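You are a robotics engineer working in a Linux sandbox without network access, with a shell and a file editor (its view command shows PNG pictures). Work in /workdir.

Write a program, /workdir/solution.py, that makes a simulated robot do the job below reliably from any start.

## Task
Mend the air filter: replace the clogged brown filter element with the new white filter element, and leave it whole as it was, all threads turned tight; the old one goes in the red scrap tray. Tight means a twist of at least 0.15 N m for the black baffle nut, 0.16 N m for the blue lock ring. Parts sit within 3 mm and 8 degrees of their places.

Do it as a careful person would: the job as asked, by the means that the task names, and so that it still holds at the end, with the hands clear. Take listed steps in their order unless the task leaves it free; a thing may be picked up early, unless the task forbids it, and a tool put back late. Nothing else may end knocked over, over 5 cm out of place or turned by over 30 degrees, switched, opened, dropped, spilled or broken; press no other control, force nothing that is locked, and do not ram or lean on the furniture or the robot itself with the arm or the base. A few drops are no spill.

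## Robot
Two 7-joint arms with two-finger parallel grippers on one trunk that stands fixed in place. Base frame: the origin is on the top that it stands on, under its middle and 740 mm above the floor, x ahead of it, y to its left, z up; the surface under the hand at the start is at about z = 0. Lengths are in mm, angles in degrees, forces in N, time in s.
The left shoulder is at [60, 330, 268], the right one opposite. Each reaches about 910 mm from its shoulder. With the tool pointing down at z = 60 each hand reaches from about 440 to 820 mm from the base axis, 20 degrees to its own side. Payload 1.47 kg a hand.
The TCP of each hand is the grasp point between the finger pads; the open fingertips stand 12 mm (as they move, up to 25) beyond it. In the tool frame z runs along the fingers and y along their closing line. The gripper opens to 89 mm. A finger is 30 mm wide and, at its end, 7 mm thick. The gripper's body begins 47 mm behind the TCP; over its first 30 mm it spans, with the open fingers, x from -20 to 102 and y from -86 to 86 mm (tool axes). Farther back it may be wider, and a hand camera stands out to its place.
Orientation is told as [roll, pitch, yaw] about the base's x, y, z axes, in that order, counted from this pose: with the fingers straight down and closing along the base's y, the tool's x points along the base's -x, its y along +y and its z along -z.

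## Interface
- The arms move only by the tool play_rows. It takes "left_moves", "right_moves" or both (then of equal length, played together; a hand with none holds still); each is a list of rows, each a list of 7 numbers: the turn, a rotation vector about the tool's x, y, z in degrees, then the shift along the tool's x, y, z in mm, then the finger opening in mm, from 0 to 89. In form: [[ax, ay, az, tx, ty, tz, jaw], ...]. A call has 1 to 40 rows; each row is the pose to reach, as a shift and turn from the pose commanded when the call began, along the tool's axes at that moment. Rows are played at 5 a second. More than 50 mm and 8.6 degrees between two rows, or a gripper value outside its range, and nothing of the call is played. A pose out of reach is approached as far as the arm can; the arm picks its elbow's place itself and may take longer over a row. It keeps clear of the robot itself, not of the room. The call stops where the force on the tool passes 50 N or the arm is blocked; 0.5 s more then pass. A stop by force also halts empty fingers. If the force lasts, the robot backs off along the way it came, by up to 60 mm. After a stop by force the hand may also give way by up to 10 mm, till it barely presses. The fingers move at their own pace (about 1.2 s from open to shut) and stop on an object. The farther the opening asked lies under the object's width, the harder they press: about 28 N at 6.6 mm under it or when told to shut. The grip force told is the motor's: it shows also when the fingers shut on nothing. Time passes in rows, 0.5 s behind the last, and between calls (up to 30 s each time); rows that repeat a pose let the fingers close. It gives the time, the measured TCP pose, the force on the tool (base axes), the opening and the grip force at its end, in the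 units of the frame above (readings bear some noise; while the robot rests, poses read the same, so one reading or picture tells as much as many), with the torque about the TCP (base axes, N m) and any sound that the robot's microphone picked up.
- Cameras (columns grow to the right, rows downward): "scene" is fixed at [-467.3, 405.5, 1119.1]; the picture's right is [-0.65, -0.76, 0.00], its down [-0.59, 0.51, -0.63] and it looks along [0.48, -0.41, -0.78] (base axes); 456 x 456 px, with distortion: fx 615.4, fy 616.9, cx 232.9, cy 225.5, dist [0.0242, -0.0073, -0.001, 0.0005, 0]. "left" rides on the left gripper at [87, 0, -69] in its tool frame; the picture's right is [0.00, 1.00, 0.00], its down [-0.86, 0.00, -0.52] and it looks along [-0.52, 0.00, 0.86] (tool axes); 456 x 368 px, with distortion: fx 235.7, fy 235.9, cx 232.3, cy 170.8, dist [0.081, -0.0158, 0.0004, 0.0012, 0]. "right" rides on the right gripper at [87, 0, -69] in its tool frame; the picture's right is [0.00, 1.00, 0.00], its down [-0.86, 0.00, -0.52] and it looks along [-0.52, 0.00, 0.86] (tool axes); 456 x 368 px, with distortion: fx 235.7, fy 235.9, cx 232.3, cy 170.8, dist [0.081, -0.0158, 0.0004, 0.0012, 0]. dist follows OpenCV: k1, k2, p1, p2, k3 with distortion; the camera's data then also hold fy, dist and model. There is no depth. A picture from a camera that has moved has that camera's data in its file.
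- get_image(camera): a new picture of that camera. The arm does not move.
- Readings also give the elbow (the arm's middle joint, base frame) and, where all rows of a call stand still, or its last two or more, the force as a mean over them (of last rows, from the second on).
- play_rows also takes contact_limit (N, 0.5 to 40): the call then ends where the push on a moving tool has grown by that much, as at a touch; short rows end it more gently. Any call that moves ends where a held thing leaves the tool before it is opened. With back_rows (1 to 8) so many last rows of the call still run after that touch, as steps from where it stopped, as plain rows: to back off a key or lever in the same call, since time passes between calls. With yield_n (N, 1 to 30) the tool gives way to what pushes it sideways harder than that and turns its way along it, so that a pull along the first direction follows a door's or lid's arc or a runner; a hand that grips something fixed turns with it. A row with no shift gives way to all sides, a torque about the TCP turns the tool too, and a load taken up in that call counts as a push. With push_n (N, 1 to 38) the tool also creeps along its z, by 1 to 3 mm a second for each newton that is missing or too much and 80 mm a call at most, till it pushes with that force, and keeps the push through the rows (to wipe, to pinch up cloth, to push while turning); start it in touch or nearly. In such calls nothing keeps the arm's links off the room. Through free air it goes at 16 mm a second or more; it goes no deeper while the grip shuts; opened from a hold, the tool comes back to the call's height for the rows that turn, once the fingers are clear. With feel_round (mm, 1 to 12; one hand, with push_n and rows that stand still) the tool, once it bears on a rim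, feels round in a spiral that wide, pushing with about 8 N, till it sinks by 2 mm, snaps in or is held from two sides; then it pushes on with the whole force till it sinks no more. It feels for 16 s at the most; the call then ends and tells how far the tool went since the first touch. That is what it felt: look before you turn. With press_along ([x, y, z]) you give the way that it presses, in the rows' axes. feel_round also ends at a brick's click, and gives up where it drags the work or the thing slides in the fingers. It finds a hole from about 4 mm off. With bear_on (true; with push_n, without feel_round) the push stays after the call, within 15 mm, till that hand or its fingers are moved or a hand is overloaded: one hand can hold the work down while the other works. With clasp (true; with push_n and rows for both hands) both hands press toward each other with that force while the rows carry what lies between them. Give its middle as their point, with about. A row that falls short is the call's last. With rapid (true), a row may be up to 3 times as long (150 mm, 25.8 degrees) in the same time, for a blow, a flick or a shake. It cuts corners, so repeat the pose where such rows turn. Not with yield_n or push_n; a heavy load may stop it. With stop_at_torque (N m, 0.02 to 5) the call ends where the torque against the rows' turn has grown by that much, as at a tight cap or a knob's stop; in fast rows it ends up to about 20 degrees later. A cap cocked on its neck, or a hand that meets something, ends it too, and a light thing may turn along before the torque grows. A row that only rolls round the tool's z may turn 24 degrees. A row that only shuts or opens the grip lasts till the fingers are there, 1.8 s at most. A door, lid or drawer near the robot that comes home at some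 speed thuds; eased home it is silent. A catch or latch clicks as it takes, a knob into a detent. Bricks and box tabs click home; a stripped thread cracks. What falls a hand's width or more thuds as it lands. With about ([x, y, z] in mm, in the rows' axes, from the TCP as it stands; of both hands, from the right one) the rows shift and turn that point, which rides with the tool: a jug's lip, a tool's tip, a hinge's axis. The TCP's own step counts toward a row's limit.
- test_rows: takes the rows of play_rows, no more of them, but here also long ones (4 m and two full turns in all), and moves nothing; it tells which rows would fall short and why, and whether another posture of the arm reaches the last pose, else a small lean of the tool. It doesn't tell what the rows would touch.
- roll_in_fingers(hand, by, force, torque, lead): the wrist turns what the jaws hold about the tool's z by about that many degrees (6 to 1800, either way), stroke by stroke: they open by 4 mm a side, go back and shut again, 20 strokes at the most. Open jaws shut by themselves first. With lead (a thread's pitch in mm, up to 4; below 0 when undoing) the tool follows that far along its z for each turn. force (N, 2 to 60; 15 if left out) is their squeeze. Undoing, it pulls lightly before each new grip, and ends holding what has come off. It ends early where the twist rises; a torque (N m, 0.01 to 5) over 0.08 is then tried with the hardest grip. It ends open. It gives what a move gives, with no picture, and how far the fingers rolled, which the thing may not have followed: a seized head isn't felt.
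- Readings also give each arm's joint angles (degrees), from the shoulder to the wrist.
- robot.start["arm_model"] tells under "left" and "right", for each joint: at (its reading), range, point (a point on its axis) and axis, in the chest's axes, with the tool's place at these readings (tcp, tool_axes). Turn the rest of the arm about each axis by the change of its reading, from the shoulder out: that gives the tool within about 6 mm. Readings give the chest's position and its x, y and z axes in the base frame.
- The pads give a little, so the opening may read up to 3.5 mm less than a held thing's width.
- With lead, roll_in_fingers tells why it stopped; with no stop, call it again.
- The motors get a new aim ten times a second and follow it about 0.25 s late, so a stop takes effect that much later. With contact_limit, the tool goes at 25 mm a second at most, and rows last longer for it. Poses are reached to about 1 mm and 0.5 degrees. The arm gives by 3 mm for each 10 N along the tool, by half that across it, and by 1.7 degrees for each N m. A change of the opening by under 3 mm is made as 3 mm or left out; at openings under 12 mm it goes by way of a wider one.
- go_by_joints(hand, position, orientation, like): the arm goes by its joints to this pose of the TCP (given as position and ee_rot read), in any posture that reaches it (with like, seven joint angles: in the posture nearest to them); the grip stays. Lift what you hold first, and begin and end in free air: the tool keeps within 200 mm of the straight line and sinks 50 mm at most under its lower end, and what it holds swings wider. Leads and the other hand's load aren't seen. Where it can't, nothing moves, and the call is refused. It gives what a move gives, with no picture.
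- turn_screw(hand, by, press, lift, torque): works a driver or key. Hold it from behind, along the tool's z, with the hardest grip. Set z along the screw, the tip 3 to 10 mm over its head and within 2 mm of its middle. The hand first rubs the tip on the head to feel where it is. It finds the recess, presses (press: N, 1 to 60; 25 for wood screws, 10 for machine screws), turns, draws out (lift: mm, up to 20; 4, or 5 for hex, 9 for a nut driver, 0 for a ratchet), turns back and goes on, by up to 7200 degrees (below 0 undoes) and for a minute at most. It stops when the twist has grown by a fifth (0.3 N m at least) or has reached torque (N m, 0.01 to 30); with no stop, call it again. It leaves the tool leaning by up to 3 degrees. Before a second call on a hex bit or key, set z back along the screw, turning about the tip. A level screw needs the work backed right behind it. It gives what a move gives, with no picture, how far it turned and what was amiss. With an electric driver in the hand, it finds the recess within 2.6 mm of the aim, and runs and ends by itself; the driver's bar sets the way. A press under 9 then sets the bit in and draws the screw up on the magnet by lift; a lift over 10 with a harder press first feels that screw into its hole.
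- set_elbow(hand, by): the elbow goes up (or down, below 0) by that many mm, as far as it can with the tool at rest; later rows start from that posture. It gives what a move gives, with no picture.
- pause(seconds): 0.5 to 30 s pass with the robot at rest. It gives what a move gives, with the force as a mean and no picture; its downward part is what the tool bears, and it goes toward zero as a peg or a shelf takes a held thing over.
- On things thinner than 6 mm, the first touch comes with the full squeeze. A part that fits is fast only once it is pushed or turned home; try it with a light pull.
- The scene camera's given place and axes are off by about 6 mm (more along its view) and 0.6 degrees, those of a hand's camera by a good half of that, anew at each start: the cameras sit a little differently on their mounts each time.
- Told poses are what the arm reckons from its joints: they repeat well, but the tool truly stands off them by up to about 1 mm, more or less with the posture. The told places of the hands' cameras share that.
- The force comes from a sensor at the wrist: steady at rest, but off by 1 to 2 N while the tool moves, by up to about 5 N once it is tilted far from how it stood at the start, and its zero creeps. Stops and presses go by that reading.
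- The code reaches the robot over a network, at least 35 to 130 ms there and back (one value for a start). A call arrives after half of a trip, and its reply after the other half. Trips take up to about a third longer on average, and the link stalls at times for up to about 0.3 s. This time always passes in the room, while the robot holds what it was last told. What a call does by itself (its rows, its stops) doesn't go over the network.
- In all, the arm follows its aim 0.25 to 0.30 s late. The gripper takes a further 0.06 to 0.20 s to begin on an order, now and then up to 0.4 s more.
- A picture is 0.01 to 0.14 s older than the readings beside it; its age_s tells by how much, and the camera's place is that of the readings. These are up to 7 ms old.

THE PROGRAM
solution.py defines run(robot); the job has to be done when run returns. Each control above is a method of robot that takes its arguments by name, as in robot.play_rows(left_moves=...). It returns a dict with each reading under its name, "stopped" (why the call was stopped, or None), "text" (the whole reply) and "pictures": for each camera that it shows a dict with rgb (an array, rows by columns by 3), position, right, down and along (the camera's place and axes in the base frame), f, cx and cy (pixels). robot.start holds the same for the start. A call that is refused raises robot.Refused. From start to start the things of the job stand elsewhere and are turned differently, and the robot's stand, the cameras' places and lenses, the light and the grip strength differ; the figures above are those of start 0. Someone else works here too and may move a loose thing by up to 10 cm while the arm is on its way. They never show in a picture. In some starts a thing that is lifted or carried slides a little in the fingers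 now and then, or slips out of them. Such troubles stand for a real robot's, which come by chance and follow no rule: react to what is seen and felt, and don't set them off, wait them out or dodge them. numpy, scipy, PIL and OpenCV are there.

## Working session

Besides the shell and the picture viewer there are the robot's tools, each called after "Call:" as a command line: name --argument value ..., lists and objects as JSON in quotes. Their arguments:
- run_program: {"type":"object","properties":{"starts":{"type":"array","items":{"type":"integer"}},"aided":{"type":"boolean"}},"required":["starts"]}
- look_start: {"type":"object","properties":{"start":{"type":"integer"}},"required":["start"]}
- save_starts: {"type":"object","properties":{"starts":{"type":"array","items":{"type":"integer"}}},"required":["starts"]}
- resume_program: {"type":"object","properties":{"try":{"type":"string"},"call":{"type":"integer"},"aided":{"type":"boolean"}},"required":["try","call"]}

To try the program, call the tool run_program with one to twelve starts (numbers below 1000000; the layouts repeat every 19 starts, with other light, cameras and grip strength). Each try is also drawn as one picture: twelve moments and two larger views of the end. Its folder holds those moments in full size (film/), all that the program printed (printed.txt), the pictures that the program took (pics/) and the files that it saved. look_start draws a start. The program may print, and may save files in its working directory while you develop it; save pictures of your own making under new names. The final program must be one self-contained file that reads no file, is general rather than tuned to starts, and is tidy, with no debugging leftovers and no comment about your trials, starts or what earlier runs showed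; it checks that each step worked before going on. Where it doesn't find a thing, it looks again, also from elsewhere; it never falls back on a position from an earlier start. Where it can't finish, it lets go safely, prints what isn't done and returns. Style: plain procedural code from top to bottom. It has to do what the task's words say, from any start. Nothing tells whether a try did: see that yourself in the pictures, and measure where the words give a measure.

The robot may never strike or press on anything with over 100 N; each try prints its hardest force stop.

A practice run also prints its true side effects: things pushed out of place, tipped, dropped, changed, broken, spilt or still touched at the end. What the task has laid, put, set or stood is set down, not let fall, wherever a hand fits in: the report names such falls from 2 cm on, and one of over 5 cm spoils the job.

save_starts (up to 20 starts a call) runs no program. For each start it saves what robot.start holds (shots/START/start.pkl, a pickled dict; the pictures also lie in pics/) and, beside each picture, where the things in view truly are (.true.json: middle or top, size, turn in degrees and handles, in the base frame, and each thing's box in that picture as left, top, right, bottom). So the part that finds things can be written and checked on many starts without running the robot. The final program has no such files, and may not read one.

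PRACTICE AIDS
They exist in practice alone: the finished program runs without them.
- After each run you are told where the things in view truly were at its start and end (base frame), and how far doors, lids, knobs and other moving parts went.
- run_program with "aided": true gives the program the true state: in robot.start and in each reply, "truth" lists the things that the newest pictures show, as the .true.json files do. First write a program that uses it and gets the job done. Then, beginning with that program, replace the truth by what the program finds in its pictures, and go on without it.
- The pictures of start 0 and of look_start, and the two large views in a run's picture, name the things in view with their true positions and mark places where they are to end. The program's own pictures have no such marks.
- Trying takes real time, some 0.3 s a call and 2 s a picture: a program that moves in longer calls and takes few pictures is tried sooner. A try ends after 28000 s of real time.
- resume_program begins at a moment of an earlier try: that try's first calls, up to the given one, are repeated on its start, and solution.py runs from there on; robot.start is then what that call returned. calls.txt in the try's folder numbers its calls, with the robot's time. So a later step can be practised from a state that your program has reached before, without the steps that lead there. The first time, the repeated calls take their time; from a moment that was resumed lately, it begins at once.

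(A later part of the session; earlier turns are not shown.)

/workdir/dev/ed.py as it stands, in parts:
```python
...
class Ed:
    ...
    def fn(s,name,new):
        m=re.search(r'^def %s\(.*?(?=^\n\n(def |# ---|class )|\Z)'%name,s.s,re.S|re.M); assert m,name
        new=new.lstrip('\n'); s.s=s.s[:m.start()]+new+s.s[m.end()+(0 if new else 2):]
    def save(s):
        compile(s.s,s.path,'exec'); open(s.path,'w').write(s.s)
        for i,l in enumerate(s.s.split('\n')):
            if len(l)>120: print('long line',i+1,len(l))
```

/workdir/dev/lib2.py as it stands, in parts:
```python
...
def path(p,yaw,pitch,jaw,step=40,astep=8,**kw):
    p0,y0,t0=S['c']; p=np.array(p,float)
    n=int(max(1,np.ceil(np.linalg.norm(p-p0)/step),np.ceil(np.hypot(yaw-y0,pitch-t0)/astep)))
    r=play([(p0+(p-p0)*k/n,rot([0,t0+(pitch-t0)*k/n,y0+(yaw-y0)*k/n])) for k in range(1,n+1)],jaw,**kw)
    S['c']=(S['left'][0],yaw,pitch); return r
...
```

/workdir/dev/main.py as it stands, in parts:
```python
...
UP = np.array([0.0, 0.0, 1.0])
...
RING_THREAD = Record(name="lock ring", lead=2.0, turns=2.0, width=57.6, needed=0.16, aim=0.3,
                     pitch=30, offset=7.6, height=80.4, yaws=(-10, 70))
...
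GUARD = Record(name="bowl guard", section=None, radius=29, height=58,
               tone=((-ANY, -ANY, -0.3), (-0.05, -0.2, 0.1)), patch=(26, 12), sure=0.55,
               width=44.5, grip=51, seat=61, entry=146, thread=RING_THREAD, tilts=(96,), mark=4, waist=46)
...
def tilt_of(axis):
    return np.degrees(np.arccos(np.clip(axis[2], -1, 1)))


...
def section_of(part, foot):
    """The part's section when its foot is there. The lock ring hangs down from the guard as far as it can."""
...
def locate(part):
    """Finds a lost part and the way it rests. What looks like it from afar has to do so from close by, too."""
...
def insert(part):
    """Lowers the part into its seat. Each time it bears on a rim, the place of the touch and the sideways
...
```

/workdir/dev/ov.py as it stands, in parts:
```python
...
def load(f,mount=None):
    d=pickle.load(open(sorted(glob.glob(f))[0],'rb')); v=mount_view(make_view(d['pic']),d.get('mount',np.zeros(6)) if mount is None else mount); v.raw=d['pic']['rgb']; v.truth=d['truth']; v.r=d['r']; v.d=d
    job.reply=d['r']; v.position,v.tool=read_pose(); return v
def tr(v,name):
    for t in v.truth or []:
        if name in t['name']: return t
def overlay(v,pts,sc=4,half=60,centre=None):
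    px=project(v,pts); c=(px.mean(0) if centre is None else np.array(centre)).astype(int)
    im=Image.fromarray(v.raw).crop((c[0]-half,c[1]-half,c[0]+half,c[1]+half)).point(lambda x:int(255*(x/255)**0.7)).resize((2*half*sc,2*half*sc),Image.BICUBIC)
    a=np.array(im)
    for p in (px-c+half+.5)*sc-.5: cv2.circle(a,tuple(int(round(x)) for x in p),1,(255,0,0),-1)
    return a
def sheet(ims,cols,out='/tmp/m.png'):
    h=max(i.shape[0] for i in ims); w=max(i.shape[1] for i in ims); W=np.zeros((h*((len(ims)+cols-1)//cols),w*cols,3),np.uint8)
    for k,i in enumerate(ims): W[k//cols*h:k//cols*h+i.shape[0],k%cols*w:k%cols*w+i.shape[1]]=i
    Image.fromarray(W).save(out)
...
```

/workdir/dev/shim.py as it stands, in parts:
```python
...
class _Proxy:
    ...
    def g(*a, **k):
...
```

```bash
cd /workdir && grep -nE '^ *(<|!|SLIP)' runs/036_start1/log.txt | cut -c1-250 | sed -n 150,230p; grep -n "stopped" runs/036_start1/log.txt | grep -v "as much as was asked\|torque" | cut -c1-300
```

```text
888:          < best_rest new element {foot=[ 203.35 -114.37   12.25] axis=[ 1.   -0.01  0.  ] merit=39.41 score=0.60} TRUTH [[-3.0, -97.0, 12.0], 90, [-5.0, 29.0]]
898:          < best_rest new element {foot=[ 149.92 -112.78   12.25] axis=[ 0.94 -0.34  0.  ] merit=-2.29 score=0.33} TRUTH [[-3.0, -97.0, 12.0], 90, [-5.0, 29.0]]
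905:          < best_rest new element {foot=[ 239.31 -225.85   12.25] axis=[-1.  0.  0.] merit=40.58 score=0.60} TRUTH [[-3.0, -97.0, 12.0], 90, [-5.0, 29.0]]
914:          < best_rest new element {foot=[ 241.93 -228.06   12.25] axis=[-1.    0.01  0.  ] merit=10.51 score=0.40} TRUTH [[-3.0, -97.0, 12.0], 90, [-5.0, 29.0]]
916:          < best_rest new element {foot=[ 156.78 -237.78   12.25] axis=[0. 1. 0.] merit=36.58 score=0.57} TRUTH [[-3.0, -97.0, 12.0], 90, [-5.0, 29.0]]
930:          < best_rest new element {foot=[ 158.29 -201.05   12.25] axis=[-0. -1.  0.] merit=14.89 score=0.38} TRUTH [[-3.0, -97.0, 12.0], 90, [-5.0, 29.0]]
939:          < best_rest new element {foot=[ 204.68 -125.24   12.25] axis=[ 1.   -0.01  0.  ] merit=39.27 score=0.59} TRUTH [[-3.0, -97.0, 12.0], 90, [-5.0, 29.0]]
950:          < best_rest new element {foot=[ 218.66 -142.89   12.25] axis=[0.24 0.97 0.  ] merit=5.28 score=0.35} TRUTH [[-3.0, -97.0, 12.0], 90, [-5.0, 29.0]]
952:          < best_rest new element {foot=[ 204.   -215.62   12.25] axis=[1.   0.01 0.  ] merit=38.73 score=0.58} TRUTH [[-3.0, -97.0, 12.0], 90, [-5.0, 29.0]]
962:          < best_rest new element {foot=[ 230.7  -239.05   12.25] axis=[0.02 1.   0.  ] merit=10.07 score=0.47} TRUTH [[-3.0, -97.0, 12.0], 90, [-5.0, 29.0]]
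971:          < best_rest new element {foot=[ 239.06 -112.74   12.25] axis=[-1.    0.02  0.  ] merit=33.71 score=0.58} TRUTH [[-3.0, -97.0, 12.0], 90, [-5.0, 29.0]]
983:          < best_rest new element {foot=[ 142.61 -115.83   12.25] axis=[1. 0. 0.] merit=13.29 score=0.37} TRUTH [[-3.0, -97.0, 12.0], 90, [-5.0, 29.0]]
985:          < best_rest new element {foot=[ 160.6  -141.67   12.25] axis=[-0.94  0.34  0.  ] merit=26.71 score=0.51} TRUTH [[-3.0, -97.0, 12.0], 90, [-5.0, 29.0]]
995:          < best_rest new element {foot=[ 169.6  -139.54   12.25] axis=[-0.53  0.85  0.  ] merit=-11.31 score=0.32} TRUTH [[-3.0, -97.0, 12.0], 90, [-5.0, 29.0]]
1004:          < best_rest new element {foot=[ 237.19 -112.06   12.25] axis=[-1.    0.02  0.  ] merit=17.00 score=0.46} TRUTH [[-3.0, -97.0, 12.0], 90, [-5.0, 29.0]]
1016:          < best_rest new element {foot=[206.21 -98.27  12.25] axis=[-0.01 -1.    0.  ] merit=8.52 score=0.46} TRUTH [[-3.0, -97.0, 12.0], 90, [-5.0, 29.0]]
1018:          < best_rest new element {foot=[ 339.73 -205.45   12.25] axis=[-0.88 -0.47  0.  ] merit=13.05 score=0.46} TRUTH [[-3.0, -97.0, 12.0], 90, [-5.0, 29.0]]
1032:          < best_rest new element {foot=[ 533.09 -179.45   12.25] axis=[ 0.26 -0.97  0.  ] merit=3.20 score=0.31} TRUTH [[-3.0, -97.0, 12.0], 90, [-5.0, 29.0]]
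1039:          < best_rest new element {foot=[ 143.28 -225.46   12.25] axis=[1. 0. 0.] merit=14.08 score=0.44} TRUTH [[-3.0, -97.0, 12.0], 90, [-5.0, 29.0]]
1057:          < best_rest new element {foot=[ 218.72 -212.53   12.25] axis=[ 1.   -0.02  0.  ] merit=25.43 score=0.38} TRUTH [[-3.0, -97.0, 12.0], 90, [-5.0, 29.0]]
1059:          < best_rest new element {foot=[ 254.5  -216.17   12.25] axis=[-1.    0.04  0.  ] merit=12.14 score=0.48} TRUTH [[-3.0, -97.0, 12.0], 90, [-5.0, 29.0]]
1069:          < best_rest new element {foot=[ 203.36 -224.09   12.25] axis=[ 1.   -0.03  0.  ] merit=14.00 score=0.42} TRUTH [[-3.0, -97.0, 12.0], 90, [-5.0, 29.0]]
1076:          < best_rest new element {foot=[ 202.6  -213.63   12.25] axis=[1.   0.01 0.  ] merit=34.33 score=0.54} TRUTH [[-3.0, -97.0, 12.0], 90, [-5.0, 29.0]]
1090:          < best_rest new element {foot=[ 230.62 -238.56   12.25] axis=[0. 1. 0.] merit=25.53 score=0.43} TRUTH [[-3.0, -97.0, 12.0], 90, [-5.0, 29.0]]
1092:          < best_rest new element {foot=[ 202.66 -113.71   12.25] axis=[1. 0. 0.] merit=15.19 score=0.46} TRUTH [[-3.0, -97.0, 12.0], 90, [-5.0, 29.0]]
1102:          < best_rest new element {foot=[ 238.87 -116.15   12.25] axis=[-1.    0.01  0.  ] merit=45.68 score=0.50} TRUTH [[-3.0, -97.0, 12.0], 90, [-5.0, 29.0]]
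1112:          < best_rest new element {foot=[ 39.69 421.87  12.25] axis=[-0.71 -0.7   0.  ] merit=32.07 score=0.50} TRUTH [[-3.0, -97.0, 12.0], 90, [-5.0, 29.0]]
1114:          < best_rest new element {foot=[ 97.98 266.54   0.  ] axis=[0. 0. 1.] merit=-9.01 score=0.26} TRUTH [[-3.0, -97.0, 12.0], 90, [-5.0, 29.0]]
1121:          < best_rest new element {foot=[ 227.08 -101.11   12.25] axis=[ 0.01 -1.    0.  ] merit=29.37 score=0.63} TRUTH [[-3.0, -97.0, 12.0], 90, [-5.0, 29.0]]
1131:          < best_rest new element {foot=[ 228.02 -137.69   12.25] axis=[0. 1. 0.] merit=47.26 score=0.53} TRUTH [[-3.0, -97.0, 12.0], 90, [-5.0, 29.0]]
1133:          < best_rest new element {foot=[ 403.84 -462.78   12.25] axis=[-0.96 -0.27  0.  ] merit=32.34 score=0.50} TRUTH [[-3.0, -97.0, 12.0], 90, [-5.0, 29.0]]
1134:        ! locate I cannot find the new element
1135:      ! hover_over I cannot find the new element
1136:    ! pick_up I cannot find the new element
1137:  ! take I cannot find the new element
1138:! insert I cannot find the new element
1150:          < best_rest new element {foot=[ 162.78 -103.38   12.25] axis=[-0. -1.  0.] merit=27.67 score=0.51} TRUTH [[-3.0, -97.0, 12.0], 90, [-5.0, 29.0]]
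1159:          < best_rest new element {foot=[ 203.25 -116.44   12.25] axis=[ 1.   -0.01  0.  ] merit=34.67 score=0.47} TRUTH [[-3.0, -97.0, 12.0], 90, [-5.0, 29.0]]
1161:          < best_rest new element {foot=[ 238.99 -224.76   12.25] axis=[-1.    0.03  0.  ] merit=23.64 score=0.58} TRUTH [[-3.0, -97.0, 12.0], 90, [-5.0, 29.0]]
1171:          < best_rest new element {foot=[ 231.17 -202.89   12.25] axis=[-0. -1.  0.] merit=26.82 score=0.48} TRUTH [[-3.0, -97.0, 12.0], 90, [-5.0, 29.0]]
1177:          < best_rest new element {foot=[ 205.95 -200.71   12.25] axis=[ 0.01 -1.    0.  ] merit=49.18 score=0.67} TRUTH [[-3.0, -97.0, 12.0], 90, [-5.0, 29.0]]
1186:          < best_rest new element {foot=[ 218.89 -215.48   12.25] axis=[-1.    0.07  0.  ] merit=26.75 score=0.51} TRUTH [[-3.0, -97.0, 12.0], 90, [-5.0, 29.0]]
1188:          < best_rest new element {foot=[ 168.93 -200.32   12.25] axis=[-0.05 -1.    0.  ] merit=29.75 score=0.54} TRUTH [[-3.0, -97.0, 12.0], 90, [-5.0, 29.0]]
1198:          < best_rest new element {foot=[  54.79 -417.2    12.25] axis=[-0.93  0.38  0.  ] merit=5.22 score=0.41} TRUTH [[-3.0, -97.0, 12.0], 90, [-5.0, 29.0]]
1207:          < best_rest new element {foot=[ 240.4  -114.8    12.25] axis=[-1.    0.01  0.  ] merit=40.71 score=0.59} TRUTH [[-3.0, -97.0, 12.0], 90, [-5.0, 29.0]]
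1219:          < best_rest new element {foot=[ 221.56 -140.33   12.25] axis=[0.03 1.   0.  ] merit=30.92 score=0.49} TRUTH [[-3.0, -97.0, 12.0], 90, [-5.0, 29.0]]
1221:          < best_rest new element {foot=[ 204.04 -215.63   12.25] axis=[1.   0.01 0.  ] merit=39.60 score=0.58} TRUTH [[-3.0, -97.0, 12.0], 90, [-5.0, 29.0]]
1236:          < best_rest new element {foot=[ 148.16 -236.02   12.25] axis=[0.07 1.   0.  ] merit=15.57 score=0.42} TRUTH [[-3.0, -97.0, 12.0], 90, [-5.0, 29.0]]
1245:          < best_rest new element {foot=[ 239.09 -112.62   12.25] axis=[-1.    0.02  0.  ] merit=32.96 score=0.58} TRUTH [[-3.0, -97.0, 12.0], 90, [-5.0, 29.0]]
1257:          < best_rest new element {foot=[163.94 -98.3   12.25] axis=[ 0.1  -0.99  0.  ] merit=12.20 score=0.43} TRUTH [[-3.0, -97.0, 12.0], 90, [-5.0, 29.0]]
1259:          < best_rest new element {foot=[156.33 -95.61  12.25] axis=[-0.15 -0.99  0.  ] merit=6.77 score=0.44} TRUTH [[-3.0, -97.0, 12.0], 90, [-5.0, 29.0]]
1269:          < best_rest new element {foot=[ 162.44 -122.38   12.25] axis=[-1.    0.04  0.  ] merit=4.96 score=0.32} TRUTH [[-3.0, -97.0, 12.0], 90, [-5.0, 29.0]]
1278:          < best_rest new element {foot=[ 237.71 -124.25   12.25] axis=[-1.    0.01  0.  ] merit=31.82 score=0.57} TRUTH [[-3.0, -97.0, 12.0], 90, [-5.0, 29.0]]
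1291:          < best_rest new element {foot=[ 238.97 -115.7    12.25] axis=[-1.    0.01  0.  ] merit=45.69 score=0.52} TRUTH [[-3.0, -97.0, 12.0], 90, [-5.0, 29.0]]
1293:          < best_rest new element {foot=[ 307.64 -221.55   12.25] axis=[0.88 0.47 0.  ] merit=14.16 score=0.46} TRUTH [[-3.0, -97.0, 12.0], 90, [-5.0, 29.0]]
1303:          < best_rest new element {foot=[ 546.67 -213.47   12.25] axis=[-0.27  0.96  0.  ] merit=28.68 score=0.43} TRUTH [[-3.0, -97.0, 12.0], 90, [-5.0, 29.0]]
1310:          < best_rest new element {foot=[ 179.94 -225.09   12.25] axis=[-1. -0.  0.] merit=14.25 score=0.45} TRUTH [[-3.0, -97.0, 12.0], 90, [-5.0, 29.0]]
1324:          < best_rest new element {foot=[ 153.26 -237.74   12.25] axis=[-0.04  1.    0.  ] merit=3.79 score=0.40} TRUTH [[-3.0, -97.0, 12.0], 90, [-5.0, 29.0]]
1326:          < best_rest new element {foot=[ 219.46 -125.85   12.25] axis=[ 1.   -0.06  0.  ] merit=8.65 score=0.43} TRUTH [[-3.0, -97.0, 12.0], 90, [-5.0, 29.0]]
1333:          < best_rest new element {foot=[619.01  68.35  12.25] axis=[ 0.31 -0.95  0.  ] merit=38.94 score=0.63} TRUTH [[-3.0, -97.0, 12.0], 90, [-5.0, 29.0]]
1343:          ! travel the arm was stopped (stopped (left hand): the force on the tool passed its limit at 63 N (the readings are from after the stop); the commanded pose is now the measured one)
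1344:        ! locate the arm was stopped (stopped (left hand): the force on the tool passed its limit at 63 N (the readings are from after the stop); the commanded pose is now the measured one)
1345:      ! hover_over the arm was stopped (stopped (left hand): the force on the tool passed its limit at 63 N (the readings are from after the stop); the commanded pose is now the measured one)
1346:    ! pick_up the arm was stopped (stopped (left hand): the force on the tool passed its limit at 63 N (the readings are from after the stop); the commanded pose is now the measured one)
1347:  ! take the arm was stopped (stopped (left hand): the force on the tool passed its limit at 63 N (the readings are from after the stop); the commanded pose is now the measured one)
1348:! insert the arm was stopped (stopped (left hand): the force on the tool passed its limit at 63 N (the readings are from after the stop); the commanded pose is now the measured one)
1368:          < best_rest new element {foot=[ 141.86 -225.26   12.25] axis=[1.   0.01 0.  ] merit=19.35 score=0.57} TRUTH [[-3.0, -97.0, 12.0], 90, [-5.0, 29.0]]
1380:          < best_rest new element {foot=[ 158.31 -202.58   12.25] axis=[-0.01 -1.    0.  ] merit=37.55 score=0.47} TRUTH [[-3.0, -97.0, 12.0], 90, [-5.0, 29.0]]
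1382:          < best_rest new element {foot=[546.34 327.51  12.25] axis=[0.01 1.   0.  ] merit=16.09 score=0.40} TRUTH [[-3.0, -97.0, 12.0], 90, [-5.0, 29.0]]
1388:          < best_rest new element {foot=[ 238.75 -223.71   12.25] axis=[-1.    0.02  0.  ] merit=42.50 score=0.62} TRUTH [[-3.0, -97.0, 12.0], 90, [-5.0, 29.0]]
1397:          < best_rest new element {foot=[ 239.23 -223.99   12.25] axis=[-1.    0.01  0.  ] merit=49.14 score=0.53} TRUTH [[-3.0, -97.0, 12.0], 90, [-5.0, 29.0]]
1398:        < locate new element None TRUTH [[-3.0, -97.0, 12.0], 90, [-5.0, 29.0]] mid [ 221.23 -223.81   12.25] tilt 90
1400:        < choose_grip new element {pose=[ 232.23 -223.92   30.84  179.45  -20.  ] pitch=70 width=24.60 cost=1.50} 
1408:          < fit_resting new element {foot=[ 238.96 -214.44   12.25] axis=[-1.   -0.04  0.  ] merit=-0.92 score=0.40} 
1409:        < see_again new element False TRUTH [[-3.0, -97.0, 12.0], 90, [-5.0, 29.0]]
1416:          < best_rest new element {foot=[ -10.84 -386.26   12.25] axis=[ 0.45 -0.9   0.  ] merit=47.24 score=0.62} TRUTH [[-3.0, -97.0, 12.0], 90, [-5.0, 29.0]]
1418:          < best_rest new element {foot=[ 159.14 -237.64   12.25] axis=[-0.  1.  0.] merit=28.34 score=0.52} TRUTH [[-3.0, -97.0, 12.0], 90, [-5.0, 29.0]]
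1427:          < best_rest new element {foot=[ 202.99 -226.36   12.25] axis=[ 1. -0.  0.] merit=57.27 score=0.62} TRUTH [[-3.0, -97.0, 12.0], 90, [-5.0, 29.0]]
1428:        < locate new element None TRUTH [[-3.0, -97.0, 12.0], 90, [-5.0, 29.0]] mid [ 220.99 -226.41   12.25] tilt 90
1430:        < choose_grip new element {pose=[ 231.99 -226.44   27.2   179.85    0.  ] pitch=70 width=24.60 cost=4.50} 
1436:        ! travel the hand met something on its way down
1342:            #775 go_b 0 t 1255.2 [598.5, 53.0, 152.6] [-1.2, -1.1, 15.7] F [0.0, -0.8, -0.3] T [0.14, 0.02, 0.0] w 16.8 0.0 E [228.1, 249.1, 500.0] stops so far: 1, the hardest at 63 N / stopped (left hand): the force on the tool passed its limit at 63 N (the readings are from after the stop); 
1343:          ! travel the arm was stopped (stopped (left hand): the force on the tool passed its limit at 63 N (the readings are from after the stop); the commanded pose is now the measured one)
1344:        ! locate the arm was stopped (stopped (left hand): the force on the tool passed its limit at 63 N (the readings are from after the stop); the commanded pose is now the measured one)
1345:      ! hover_over the arm was stopped (stopped (left hand): the force on the tool passed its limit at 63 N (the readings are from after the stop); the commanded pose is now the measured one)
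1346:    ! pick_up the arm was stopped (stopped (left hand): the force on the tool passed its limit at 63 N (the readings are from after the stop); the commanded pose is now the measured one)
1347:  ! take the arm was stopped (stopped (left hand): the force on the tool passed its limit at 63 N (the readings are from after the stop); the commanded pose is now the measured one)
1348:! insert the arm was stopped (stopped (left hand): the force on the tool passed its limit at 63 N (the readings are from after the stop); the commanded pose is now the measured one)
1929:            #1132 go_b 0 t 1747.8 [599.0, 108.9, 154.5] [-0.2, 0.0, 0.3] F [-0.3, -0.2, -0.2] T [0.05, -0.05, -0.01] w 44.9 0.1 E [221.2, 267.3, 511.0] stops so far: 2, the hardest at 63 N / stopped (left hand): the force on the tool passed its limit at 50 N (the readings are from after the sto
1930:          ! travel the arm was stopped (stopped (left hand): the force on the tool passed its limit at 50 N (the readings are from after the stop); the commanded pose is now the measured one)
1931:        ! locate the arm was stopped (stopped (left hand): the force on the tool passed its limit at 50 N (the readings are from after the stop); the commanded pose is now the measured one)
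1932:      ! hover_over the arm was stopped (stopped (left hand): the force on the tool passed its limit at 50 N (the readings are from after the stop); the commanded pose is now the measured one)
1933:    ! pick_up the arm was stopped (stopped (left hand): the force on the tool passed its limit at 50 N (the readings are from after the stop); the commanded pose is now the measured one)
1934:  ! take the arm was stopped (stopped (left hand): the force on the tool passed its limit at 50 N (the readings are from after the stop); the commanded pose is now the measured one)
1935:! insert the arm was stopped (stopped (left hand): the force on the tool passed its limit at 50 N (the readings are from after the stop); the commanded pose is now the measured one)
```

```bash
cd /workdir && sed -n 404,412p runs/036_start1/log.txt | cut -c1-330; sed -n 588,650p runs/036_start1/log.txt | cut -c1-260
```

```text
        < locate baffle nut None TRUTH [[168.0, -14.0, 15.0], 87, [-5.0, 34.0]] mid [169.06 -14.13  15.24] tilt 88
        > choose_grip baffle nut
        < choose_grip baffle nut {pose=[180.79  -6.97  27.2  211.4    0.  ] pitch=70 width=29.60 cost=4.50} 
        #264 play 1 t 527.6 [169.0, -14.1, 140.6] [-0.1, -0.1, 135.1] F [-0.2, -0.7, 0.2] T [0.11, -0.04, 0.02] w 49.1 0.0 E [11.2, 332.0, 562.0] 
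        > travel [180.79  -6.97  72.4  211.4    0.  ]
          #265 go_b 0 t 530.0 [181.0, -7.0, 140.8] [0.0, -0.1, -148.3] F [-0.1, -0.6, 0.1] T [0.1, -0.03, 0.0] w 49.1 0.1 E [7.9, 333.0, 560.9] 
          #266 play 14 t 533.5 [180.8, -6.8, 80.7] [-0.2, 0.0, -148.4] F [-0.2, 0.0, 1.7] T [0.14, -0.03, 0.01] w 49.1 0.6 E [48.0, 301.0, 563.9] stopped in row 14 (left hand): the force on the tool changed by as much as was asked; the commanded pose now lies on the row's line, as far along as t
        ! travel the hand met something on its way down
      ! hover_over the hand met something on its way down
      #356 play 3 t 674.9 [425.5, 79.1, 45.9] [0.0, -19.9, -179.5] F [0.0, -0.6, 0.3] T [0.09, -0.06, -0.03] w 30.0 22.1 E [206.1, 254.2, 516.0] 
    > free_spot baffle nut
    < free_spot baffle nut ([140. 125.   0.], 180.00) 
    > lower_onto [140. 125.   0.] 180.00
      > travel [124.74 125.    35.47 180.    68.  ]
        #357 play 5 t 676.6 [424.8, 79.3, 140.6] [0.0, -19.9, -179.5] F [0.1, -0.8, 0.2] T [0.12, -0.03, -0.03] w 30.0 22.3 E [167.0, 274.0, 540.1] 
        #358 go_b 0 t 678.2 [320.0, 150.3, 140.2] [0.0, -19.9, -179.4] F [0.2, -0.6, 0.3] T [0.08, -0.03, -0.03] w 30.0 21.6 E [66.0, 322.9, 566.1] 
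        #359 go_b 0 t 679.5 [239.1, 99.6, 140.6] [0.4, -20.0, -179.5] F [0.3, -0.7, 0.3] T [0.11, -0.02, -0.03] w 30.0 22.0 E [17.9, 328.1, 563.1] 
        #360 go_b 0 t 680.8 [239.6, -0.4, 140.2] [0.1, -19.8, -179.5] F [0.1, -0.6, 0.2] T [0.08, -0.02, -0.03] w 30.0 21.7 E [79.9, 292.0, 563.1] 
        #361 go_b 0 t 682.1 [240.1, 0.2, 140.4] [-0.1, 2.1, -179.3] F [0.1, -0.8, -0.3] T [0.12, -0.01, 0.0] w 30.0 22.2 E [10.9, 309.9, 561.1] 
        #362 go_b 0 t 683.4 [239.6, -0.3, 140.5] [-0.3, 23.9, -179.9] F [0.1, -1.0, -0.8] T [0.15, -0.05, 0.06] w 30.0 22.2 E [-41.2, 319.1, 547.9] 
        #363 go_b 0 t 685.0 [240.1, 0.0, 140.1] [-0.3, 46.0, 179.8] F [0.4, -1.3, -1.5] T [0.16, -0.11, 0.13] w 30.0 21.7 E [-74.9, 312.1, 533.0] 
        #364 go_b 0 t 686.3 [239.9, -0.4, 140.8] [-0.2, 57.1, -180.0] F [0.4, -1.1, -1.3] T [0.11, -0.14, 0.1] w 30.0 22.4 E [-58.1, 301.0, 540.1] 
        #365 go_b 0 t 688.1 [224.8, -45.8, 140.7] [0.0, 18.4, -179.6] F [0.3, -0.8, -0.7] T [0.13, -0.01, 0.03] w 30.0 22.2 E [33.1, 304.0, 563.1] 
        #366 go_b 0 t 689.6 [210.3, -90.5, 140.2] [-0.2, -20.2, -179.2] F [0.2, -0.6, 0.1] T [0.09, -0.02, -0.03] w 30.0 22.2 E [114.9, 250.1, 548.9] 
        #367 go_b 0 t 691.2 [209.7, -90.3, 140.7] [-0.1, 2.1, -179.5] F [-0.4, -0.6, 0.0] T [0.11, -0.08, 0.0] w 30.0 22.4 E [90.1, 275.1, 558.9] 
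        #368 go_b 0 t 692.4 [210.2, -90.4, 141.2] [0.0, 13.2, -179.7] F [0.1, -0.9, -0.5] T [0.14, -0.02, 0.04] w 30.0 21.6 E [76.9, 278.1, 561.0] 
        #369 go_b 0 t 693.8 [210.0, -90.1, 141.0] [0.0, 23.8, -179.5] F [0.3, -1.1, -1.0] T [0.15, -0.02, 0.06] w 30.0 21.8 E [92.1, 279.1, 560.1] 
        #370 go_b 0 t 694.9 [209.6, -90.4, 140.8] [0.2, 29.5, -179.8] F [0.2, -1.1, -1.0] T [0.14, -0.05, 0.08] w 30.0 22.3 E [31.2, 268.0, 558.0] 
        #371 go_b 0 t 695.9 [210.0, -90.0, 140.9] [-0.3, 35.0, 179.9] F [0.2, -1.1, -1.1] T [0.15, -0.07, 0.07] w 30.0 21.9 E [29.1, 263.2, 557.0] 
        #372 go_b 0 t 697.1 [209.6, -89.9, 140.4] [0.1, 46.0, -179.7] F [0.6, -1.1, -1.2] T [0.14, -0.06, 0.11] w 30.0 21.8 E [24.2, 251.0, 553.1] 
      ! travel the arm cannot go to [210. -90. 141. 180.  68.] (it found no way there; nothing moved)
    ! lower_onto the arm cannot go to [210. -90. 141. 180.  68.] (it found no way there; nothing moved)
  ! take the arm cannot go to [210. -90. 141. 180.  68.] (it found no way there; nothing moved)
! set_aside the arm cannot go to [210. -90. 141. 180.  68.] (it found no way there; nothing moved)
> back_off
  #373 play 2 t 698.3 [210.3, -89.4, 158.8] [0.1, 45.9, -179.6] F [0.4, -1.3, -1.5] T [0.14, -0.09, 0.11] w 30.0 21.9 E [40.1, 263.2, 557.0] 
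> set_aside baffle nut
  > take baffle nut
    > free_spot baffle nut
    < free_spot baffle nut ([170. 125.   0.], 180.00) 
    > lower_onto [170. 125.   0.] 180.00
      > travel [154.74 125.    35.47 180.    68.  ]
        #374 go_b 0 t 699.9 [210.5, -90.4, 158.6] [-0.2, 45.9, -179.9] F [0.2, -1.2, -1.4] T [0.15, -0.12, 0.11] w 30.0 22.1 E [5.1, 262.0, 552.9] 
        #375 go_b 0 t 700.9 [210.6, -90.5, 158.6] [-0.1, 45.9, -179.9] F [0.2, -1.1, -1.4] T [0.14, -0.11, 0.1] w 30.0 21.9 E [-4.0, 262.0, 551.1] 
        #376 go_b 0 t 701.7 [210.4, -90.6, 158.5] [-0.1, 45.9, -180.0] F [0.3, -1.2, -1.3] T [0.15, -0.1, 0.11] w 30.0 22.1 E [-4.0, 262.0, 551.1] 
        #377 go_b 0 t 703.2 [210.1, -90.1, 158.5] [0.0, 46.1, 180.0] F [0.4, -1.1, -1.3] T [0.12, -0.09, 0.1] w 30.0 21.8 E [105.9, 260.9, 553.9] 
        #378 go_b 0 t 704.6 [210.3, -90.0, 158.5] [-0.1, 46.2, 180.0] F [0.4, -0.9, -1.4] T [0.1, -0.12, 0.07] w 30.0 21.5 E [75.0, 262.0, 557.0] 
        #379 go_b 0 t 706.0 [210.1, -90.5, 154.8] [0.3, 51.6, -179.7] F [0.3, -0.9, -1.4] T [0.11, -0.13, 0.09] w 30.0 21.9 E [115.0, 245.9, 548.0] 
        #380 go_b 0 t 707.4 [225.1, -45.1, 156.6] [0.2, 49.0, -179.7] F [0.4, -1.2, -1.3] T [0.14, -0.11, 0.11] w 30.0 21.8 E [44.2, 295.0, 562.8] 
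        #381 go_b 0 t 708.6 [240.1, 0.5, 159.1] [-0.3, 46.1, 179.8] F [0.4, -1.2, -1.2] T [0.13, -0.09, 0.11] w 30.0 21.3 E [24.8, 341.9, 563.0] 
        #382 go_b 0 t 710.4 [240.1, -0.1, 149.6] [0.0, 57.1, -179.8] F [0.3, -1.3, -1.3] T [0.13, -0.13, 0.14] w 30.0 21.5 E [-23.0, 311.0, 552.9] 
      ! travel the arm cannot go to [240.   0. 145. 180.  62.] (it found no way there; nothing moved)
    ! lower_onto the arm cannot go to [240.   0. 145. 180.  62.] (it found no way there; nothing moved)
  ! take the arm cannot go to [240.   0. 145. 180.  62.] (it found no way there; nothing moved)
! set_aside the arm cannot go to [240.   0. 145. 180.  62.] (it found no way there; nothing moved)
> back_off
  #383 play 1 t 711.3 [240.2, 0.0, 158.6] [0.1, 57.0, -179.7] F [0.4, -1.1, -1.5] T [0.12, -0.15, 0.11] w 30.0 21.9 E [-31.0, 318.9, 551.1] 
> set_aside baffle nut
  > take baffle nut
    > free_spot baffle nut
    < free_spot baffle nut ([425. 110.   0.], 225.00) 
    > lower_onto [425. 110.   0.] 225.00
      > travel [414.21  99.21  35.47 225.    68.  ]
        #384 go_b 0 t 712.7 [283.9, 24.7, 154.3] [0.3, 59.6, -168.4] F [0.4, -1.5, -1.1] T [0.16, -0.11, 0.17] w 30.0 21.9 E [43.1, 294.0, 562.9] 
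        #385 go_b 0 t 713.8 [326.8, 50.1, 149.4] [0.4, 62.5, -156.9] F [0.3, -1.0, -1.4] T [0.14, -0.14, 0.11] w 30.0 22.1 E [84.0, 269.0, 558.0] 
        #386 go_b 0 t 715.3 [413.8, 98.8, 140.5] [0.1, 68.1, -135.1] F [0.4, -0.9, -0.7] T [0.12, -0.07, 0.1] w 30.0 22.0 E [128.0, 212.9, 532.9] 
        #387 play 22 t 720.3 [414.8, 99.3, 34.9] [0.1, 68.0, -135.2] F [0.2, -1.1, -0.8] T [0.15, -0.07, 0.11] w 30.0 21.9 E [167.0, 154.2, 483.0] 
      > seen_slide
        #388 picture 45
      < seen_slide baffle nut -1.42 TRUTH [[425.0, 110.0, 19.0], 1, [12.0, 27.0]] held [-13.75  -0.06  22.01] 68.0 foot [425.61 110.07  13.91]
      #389 play 17 t 723.2 [414.3, 99.5, 23.6] [0.0, 68.0, -135.2] F [0.0, -1.0, -0.2] T [0.14, -0.07, 0.09] w 30.0 21.4 E [169.9, 148.0, 476.1] stopped in row 11 (left hand): the force on the tool changed by as much as was asked; the commanded pose now lies o
      > let_go
```

```bash
cd /workdir && cat dev/ov.py && ls runs/036_start1/*.pkl | sed -n 50,70p
```

```text
import sys,pickle,glob,numpy as np,cv2
sys.path.insert(0,'/workdir/dev')
from PIL import Image
import main
from main import *
np.set_printoptions(precision=2,suppress=True,linewidth=200)
RING_THREAD.undone=0; TRAY.middle=None
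def load(f,mount=None):
    d=pickle.load(open(sorted(glob.glob(f))[0],'rb')); v=mount_view(make_view(d['pic']),d.get('mount',np.zeros(6)) if mount is None else mount); v.raw=d['pic']['rgb']; v.truth=d['truth']; v.r=d['r']; v.d=d
    job.reply=d['r']; v.position,v.tool=read_pose(); return v
def tr(v,name):
    for t in v.truth or []:
        if name in t['name']: return t
def overlay(v,pts,sc=4,half=60,centre=None):
    px=project(v,pts); c=(px.mean(0) if centre is None else np.array(centre)).astype(int)
    im=Image.fromarray(v.raw).crop((c[0]-half,c[1]-half,c[0]+half,c[1]+half)).point(lambda x:int(255*(x/255)**0.7)).resize((2*half*sc,2*half*sc),Image.BICUBIC)
    a=np.array(im)
    for p in (px-c+half+.5)*sc-.5: cv2.circle(a,tuple(int(round(x)) for x in p),1,(255,0,0),-1)
    return a
def sheet(ims,cols,out='/tmp/m.png'):
    h=max(i.shape[0] for i in ims); w=max(i.shape[1] for i in ims); W=np.zeros((h*((len(ims)+cols-1)//cols),w*cols,3),np.uint8)
    for k,i in enumerate(ims): W[k//cols*h:k//cols*h+i.shape[0],k%cols*w:k%cols*w+i.shape[1]]=i
    Image.fromarray(W).save(out)
BYNAME={p.name:p for p in PARTS}; BYNAME['bowl guard with the lock ring']=GUARD
KEY={'bowl guard with the lock ring':'guard',GUARD.name:'guard',BOWL.name:'clear',NUT.name:'nut',OLD.name:'brown',NEW.name:'white'}

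def setup(run):
    "state after the survey and calibration of a logged run"
    st=pickle.load(open('/workdir/shots/0/start.pkl','rb')); begin(Record(start=st))
    fs=sorted(glob.glob(run+'/*.pkl')); last=pickle.load(open(fs[-1],'rb'))
    views=[load(f,last['mount']) for f in fs if f.endswith('_survey.pkl')]
    set_filter_axis(last['axis']); NEW.foot=best_fit(spot_standing(v,NEW,0,32) for v in views).foot
    any(spot_tray(v) for v in views); map_clutter(views); return views
runs/036_start1/050_hover_over.pkl
runs/036_start1/051_seen_slide.pkl
runs/036_start1/052_seen_slide.pkl
runs/036_start1/053_set_aside.pkl
runs/036_start1/054_seen_slide.pkl
runs/036_start1/055_locate.pkl
runs/036_start1/056_locate.pkl
runs/036_start1/057_locate.pkl
runs/036_start1/058_hover_over.pkl
runs/036_start1/059_hover_over.pkl
runs/036_start1/060_seen_slide.pkl
runs/036_start1/061_scrap.pkl
runs/036_start1/062_seen_slide.pkl
runs/036_start1/063_scrap.pkl
runs/036_start1/064_hover_over.pkl
runs/036_start1/065_hover_over.pkl
runs/036_start1/066_seen_slide.pkl
runs/036_start1/067_locate.pkl
runs/036_start1/068_locate.pkl
runs/036_start1/069_locate.pkl
runs/036_start1/070_locate.pkl
```

```bash
cd /workdir && python3 - <<'E'
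import sys; sys.path.insert(0,'dev')
from ov import *
ims=[load('runs/036_start1/%s*.pkl'%n).raw for n in ('001','004','006','067','068','069')]
sheet([cv2.resize(i,None,fx=1.3,fy=1.3,interpolation=cv2.INTER_CUBIC) for i in ims],3)
E
```

```text
(no output)
```

View /tmp/m.png

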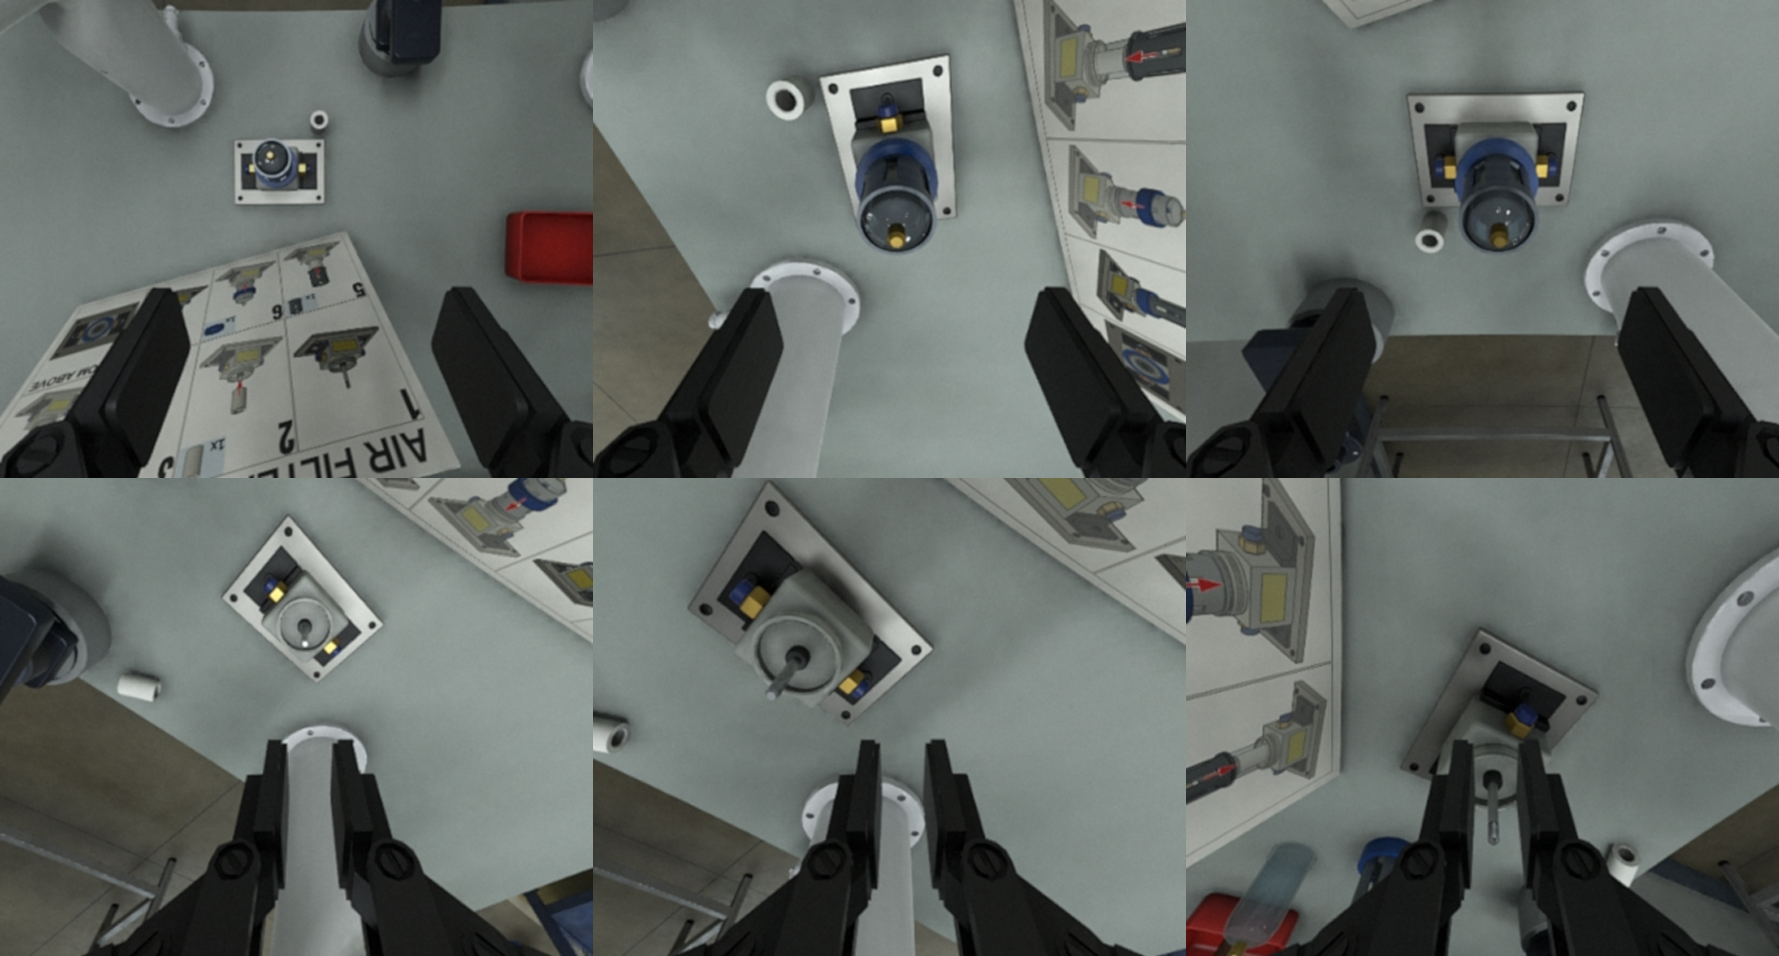

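```bash
cd /workdir && cat dev/ed.py && grep -n "section_of(" dev/main.py && python3 - <<'E'
import sys; sys.path.insert(0,'dev')
from ed import Ed
e=Ed()
e.fn('section_of','''def section_of(part, foot, axis=UP):
    """The part's section when it is placed so. The lock ring hangs down from the guard as far as it can; on a
    fallen guard it may have slid up, which tilts that further."""
    if part is not GUARD:
        return part.section
    on_thread = abs(foot[2] - GUARD.seat) < 4
    hang = np.clip(foot[2], 0, 8) - on_thread * np.clip(RING_THREAD.lead * RING_THREAD.undone / 360, 0, 4)
    hang = np.interp(tilt_of(axis), (96, 99), (hang, -10))
    return [(25.5, -hang), (29, -hang), (29, 16.3 - hang), (22.5, 16.3 - hang), (22.5, 58), (20.25, 58),
            (20.25, min(-hang, 0) + 0 * hang), (25.5, max(-hang, 0))]
''')
e.save()
E
python3 - <<'E'
import sys; sys.path.insert(0,'/workdir/dev')
from ov import *
import glob
fs=sorted(glob.glob('/workdir/runs/036_start2/*locate.pkl'))[:6]
ims=[]
for f in fs:
    v=load(f); g=tr(v,'guard'); 
    if g: ims.append(overlay(v,np.array([g['centre']],float),4,60))
sheet(ims,3)
E
```

```text
import re
class Ed:
    def __init__(s,path='/workdir/dev/main.py'): s.path=path; s.s=open(path).read()
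    def rep(s,a,b):
        assert s.s.count(a)==1,(a,s.s.count(a)); s.s=s.s.replace(a,b)
    def fn(s,name,new):
        m=re.search(r'^def %s\(.*?(?=^\n\n(def |# ---|class )|\Z)'%name,s.s,re.S|re.M); assert m,name
        new=new.lstrip('\n'); s.s=s.s[:m.start()]+new+s.s[m.end()+(0 if new else 2):]
    def save(s):
        compile(s.s,s.path,'exec'); open(s.path,'w').write(s.s)
        for i,l in enumerate(s.s.split('\n')):
            if len(l)>120: print('long line',i+1,len(l))
127:def section_of(part, foot):
139:    radii, heights = np.array(section_of(part, np.zeros(3))).T
607:    section = section_of(part, foot)
702:    foot, section = GUARD.foot, section_of(GUARD, GUARD.foot)
772:    guesses = [best_shift(views, section_of(part, foot), foot, axis, square_grid(reach, 2))
895:    section, (_, across, along) = section_of(job.held.part, foot), axes.T
1023:    section = section_of(part, foot)
```

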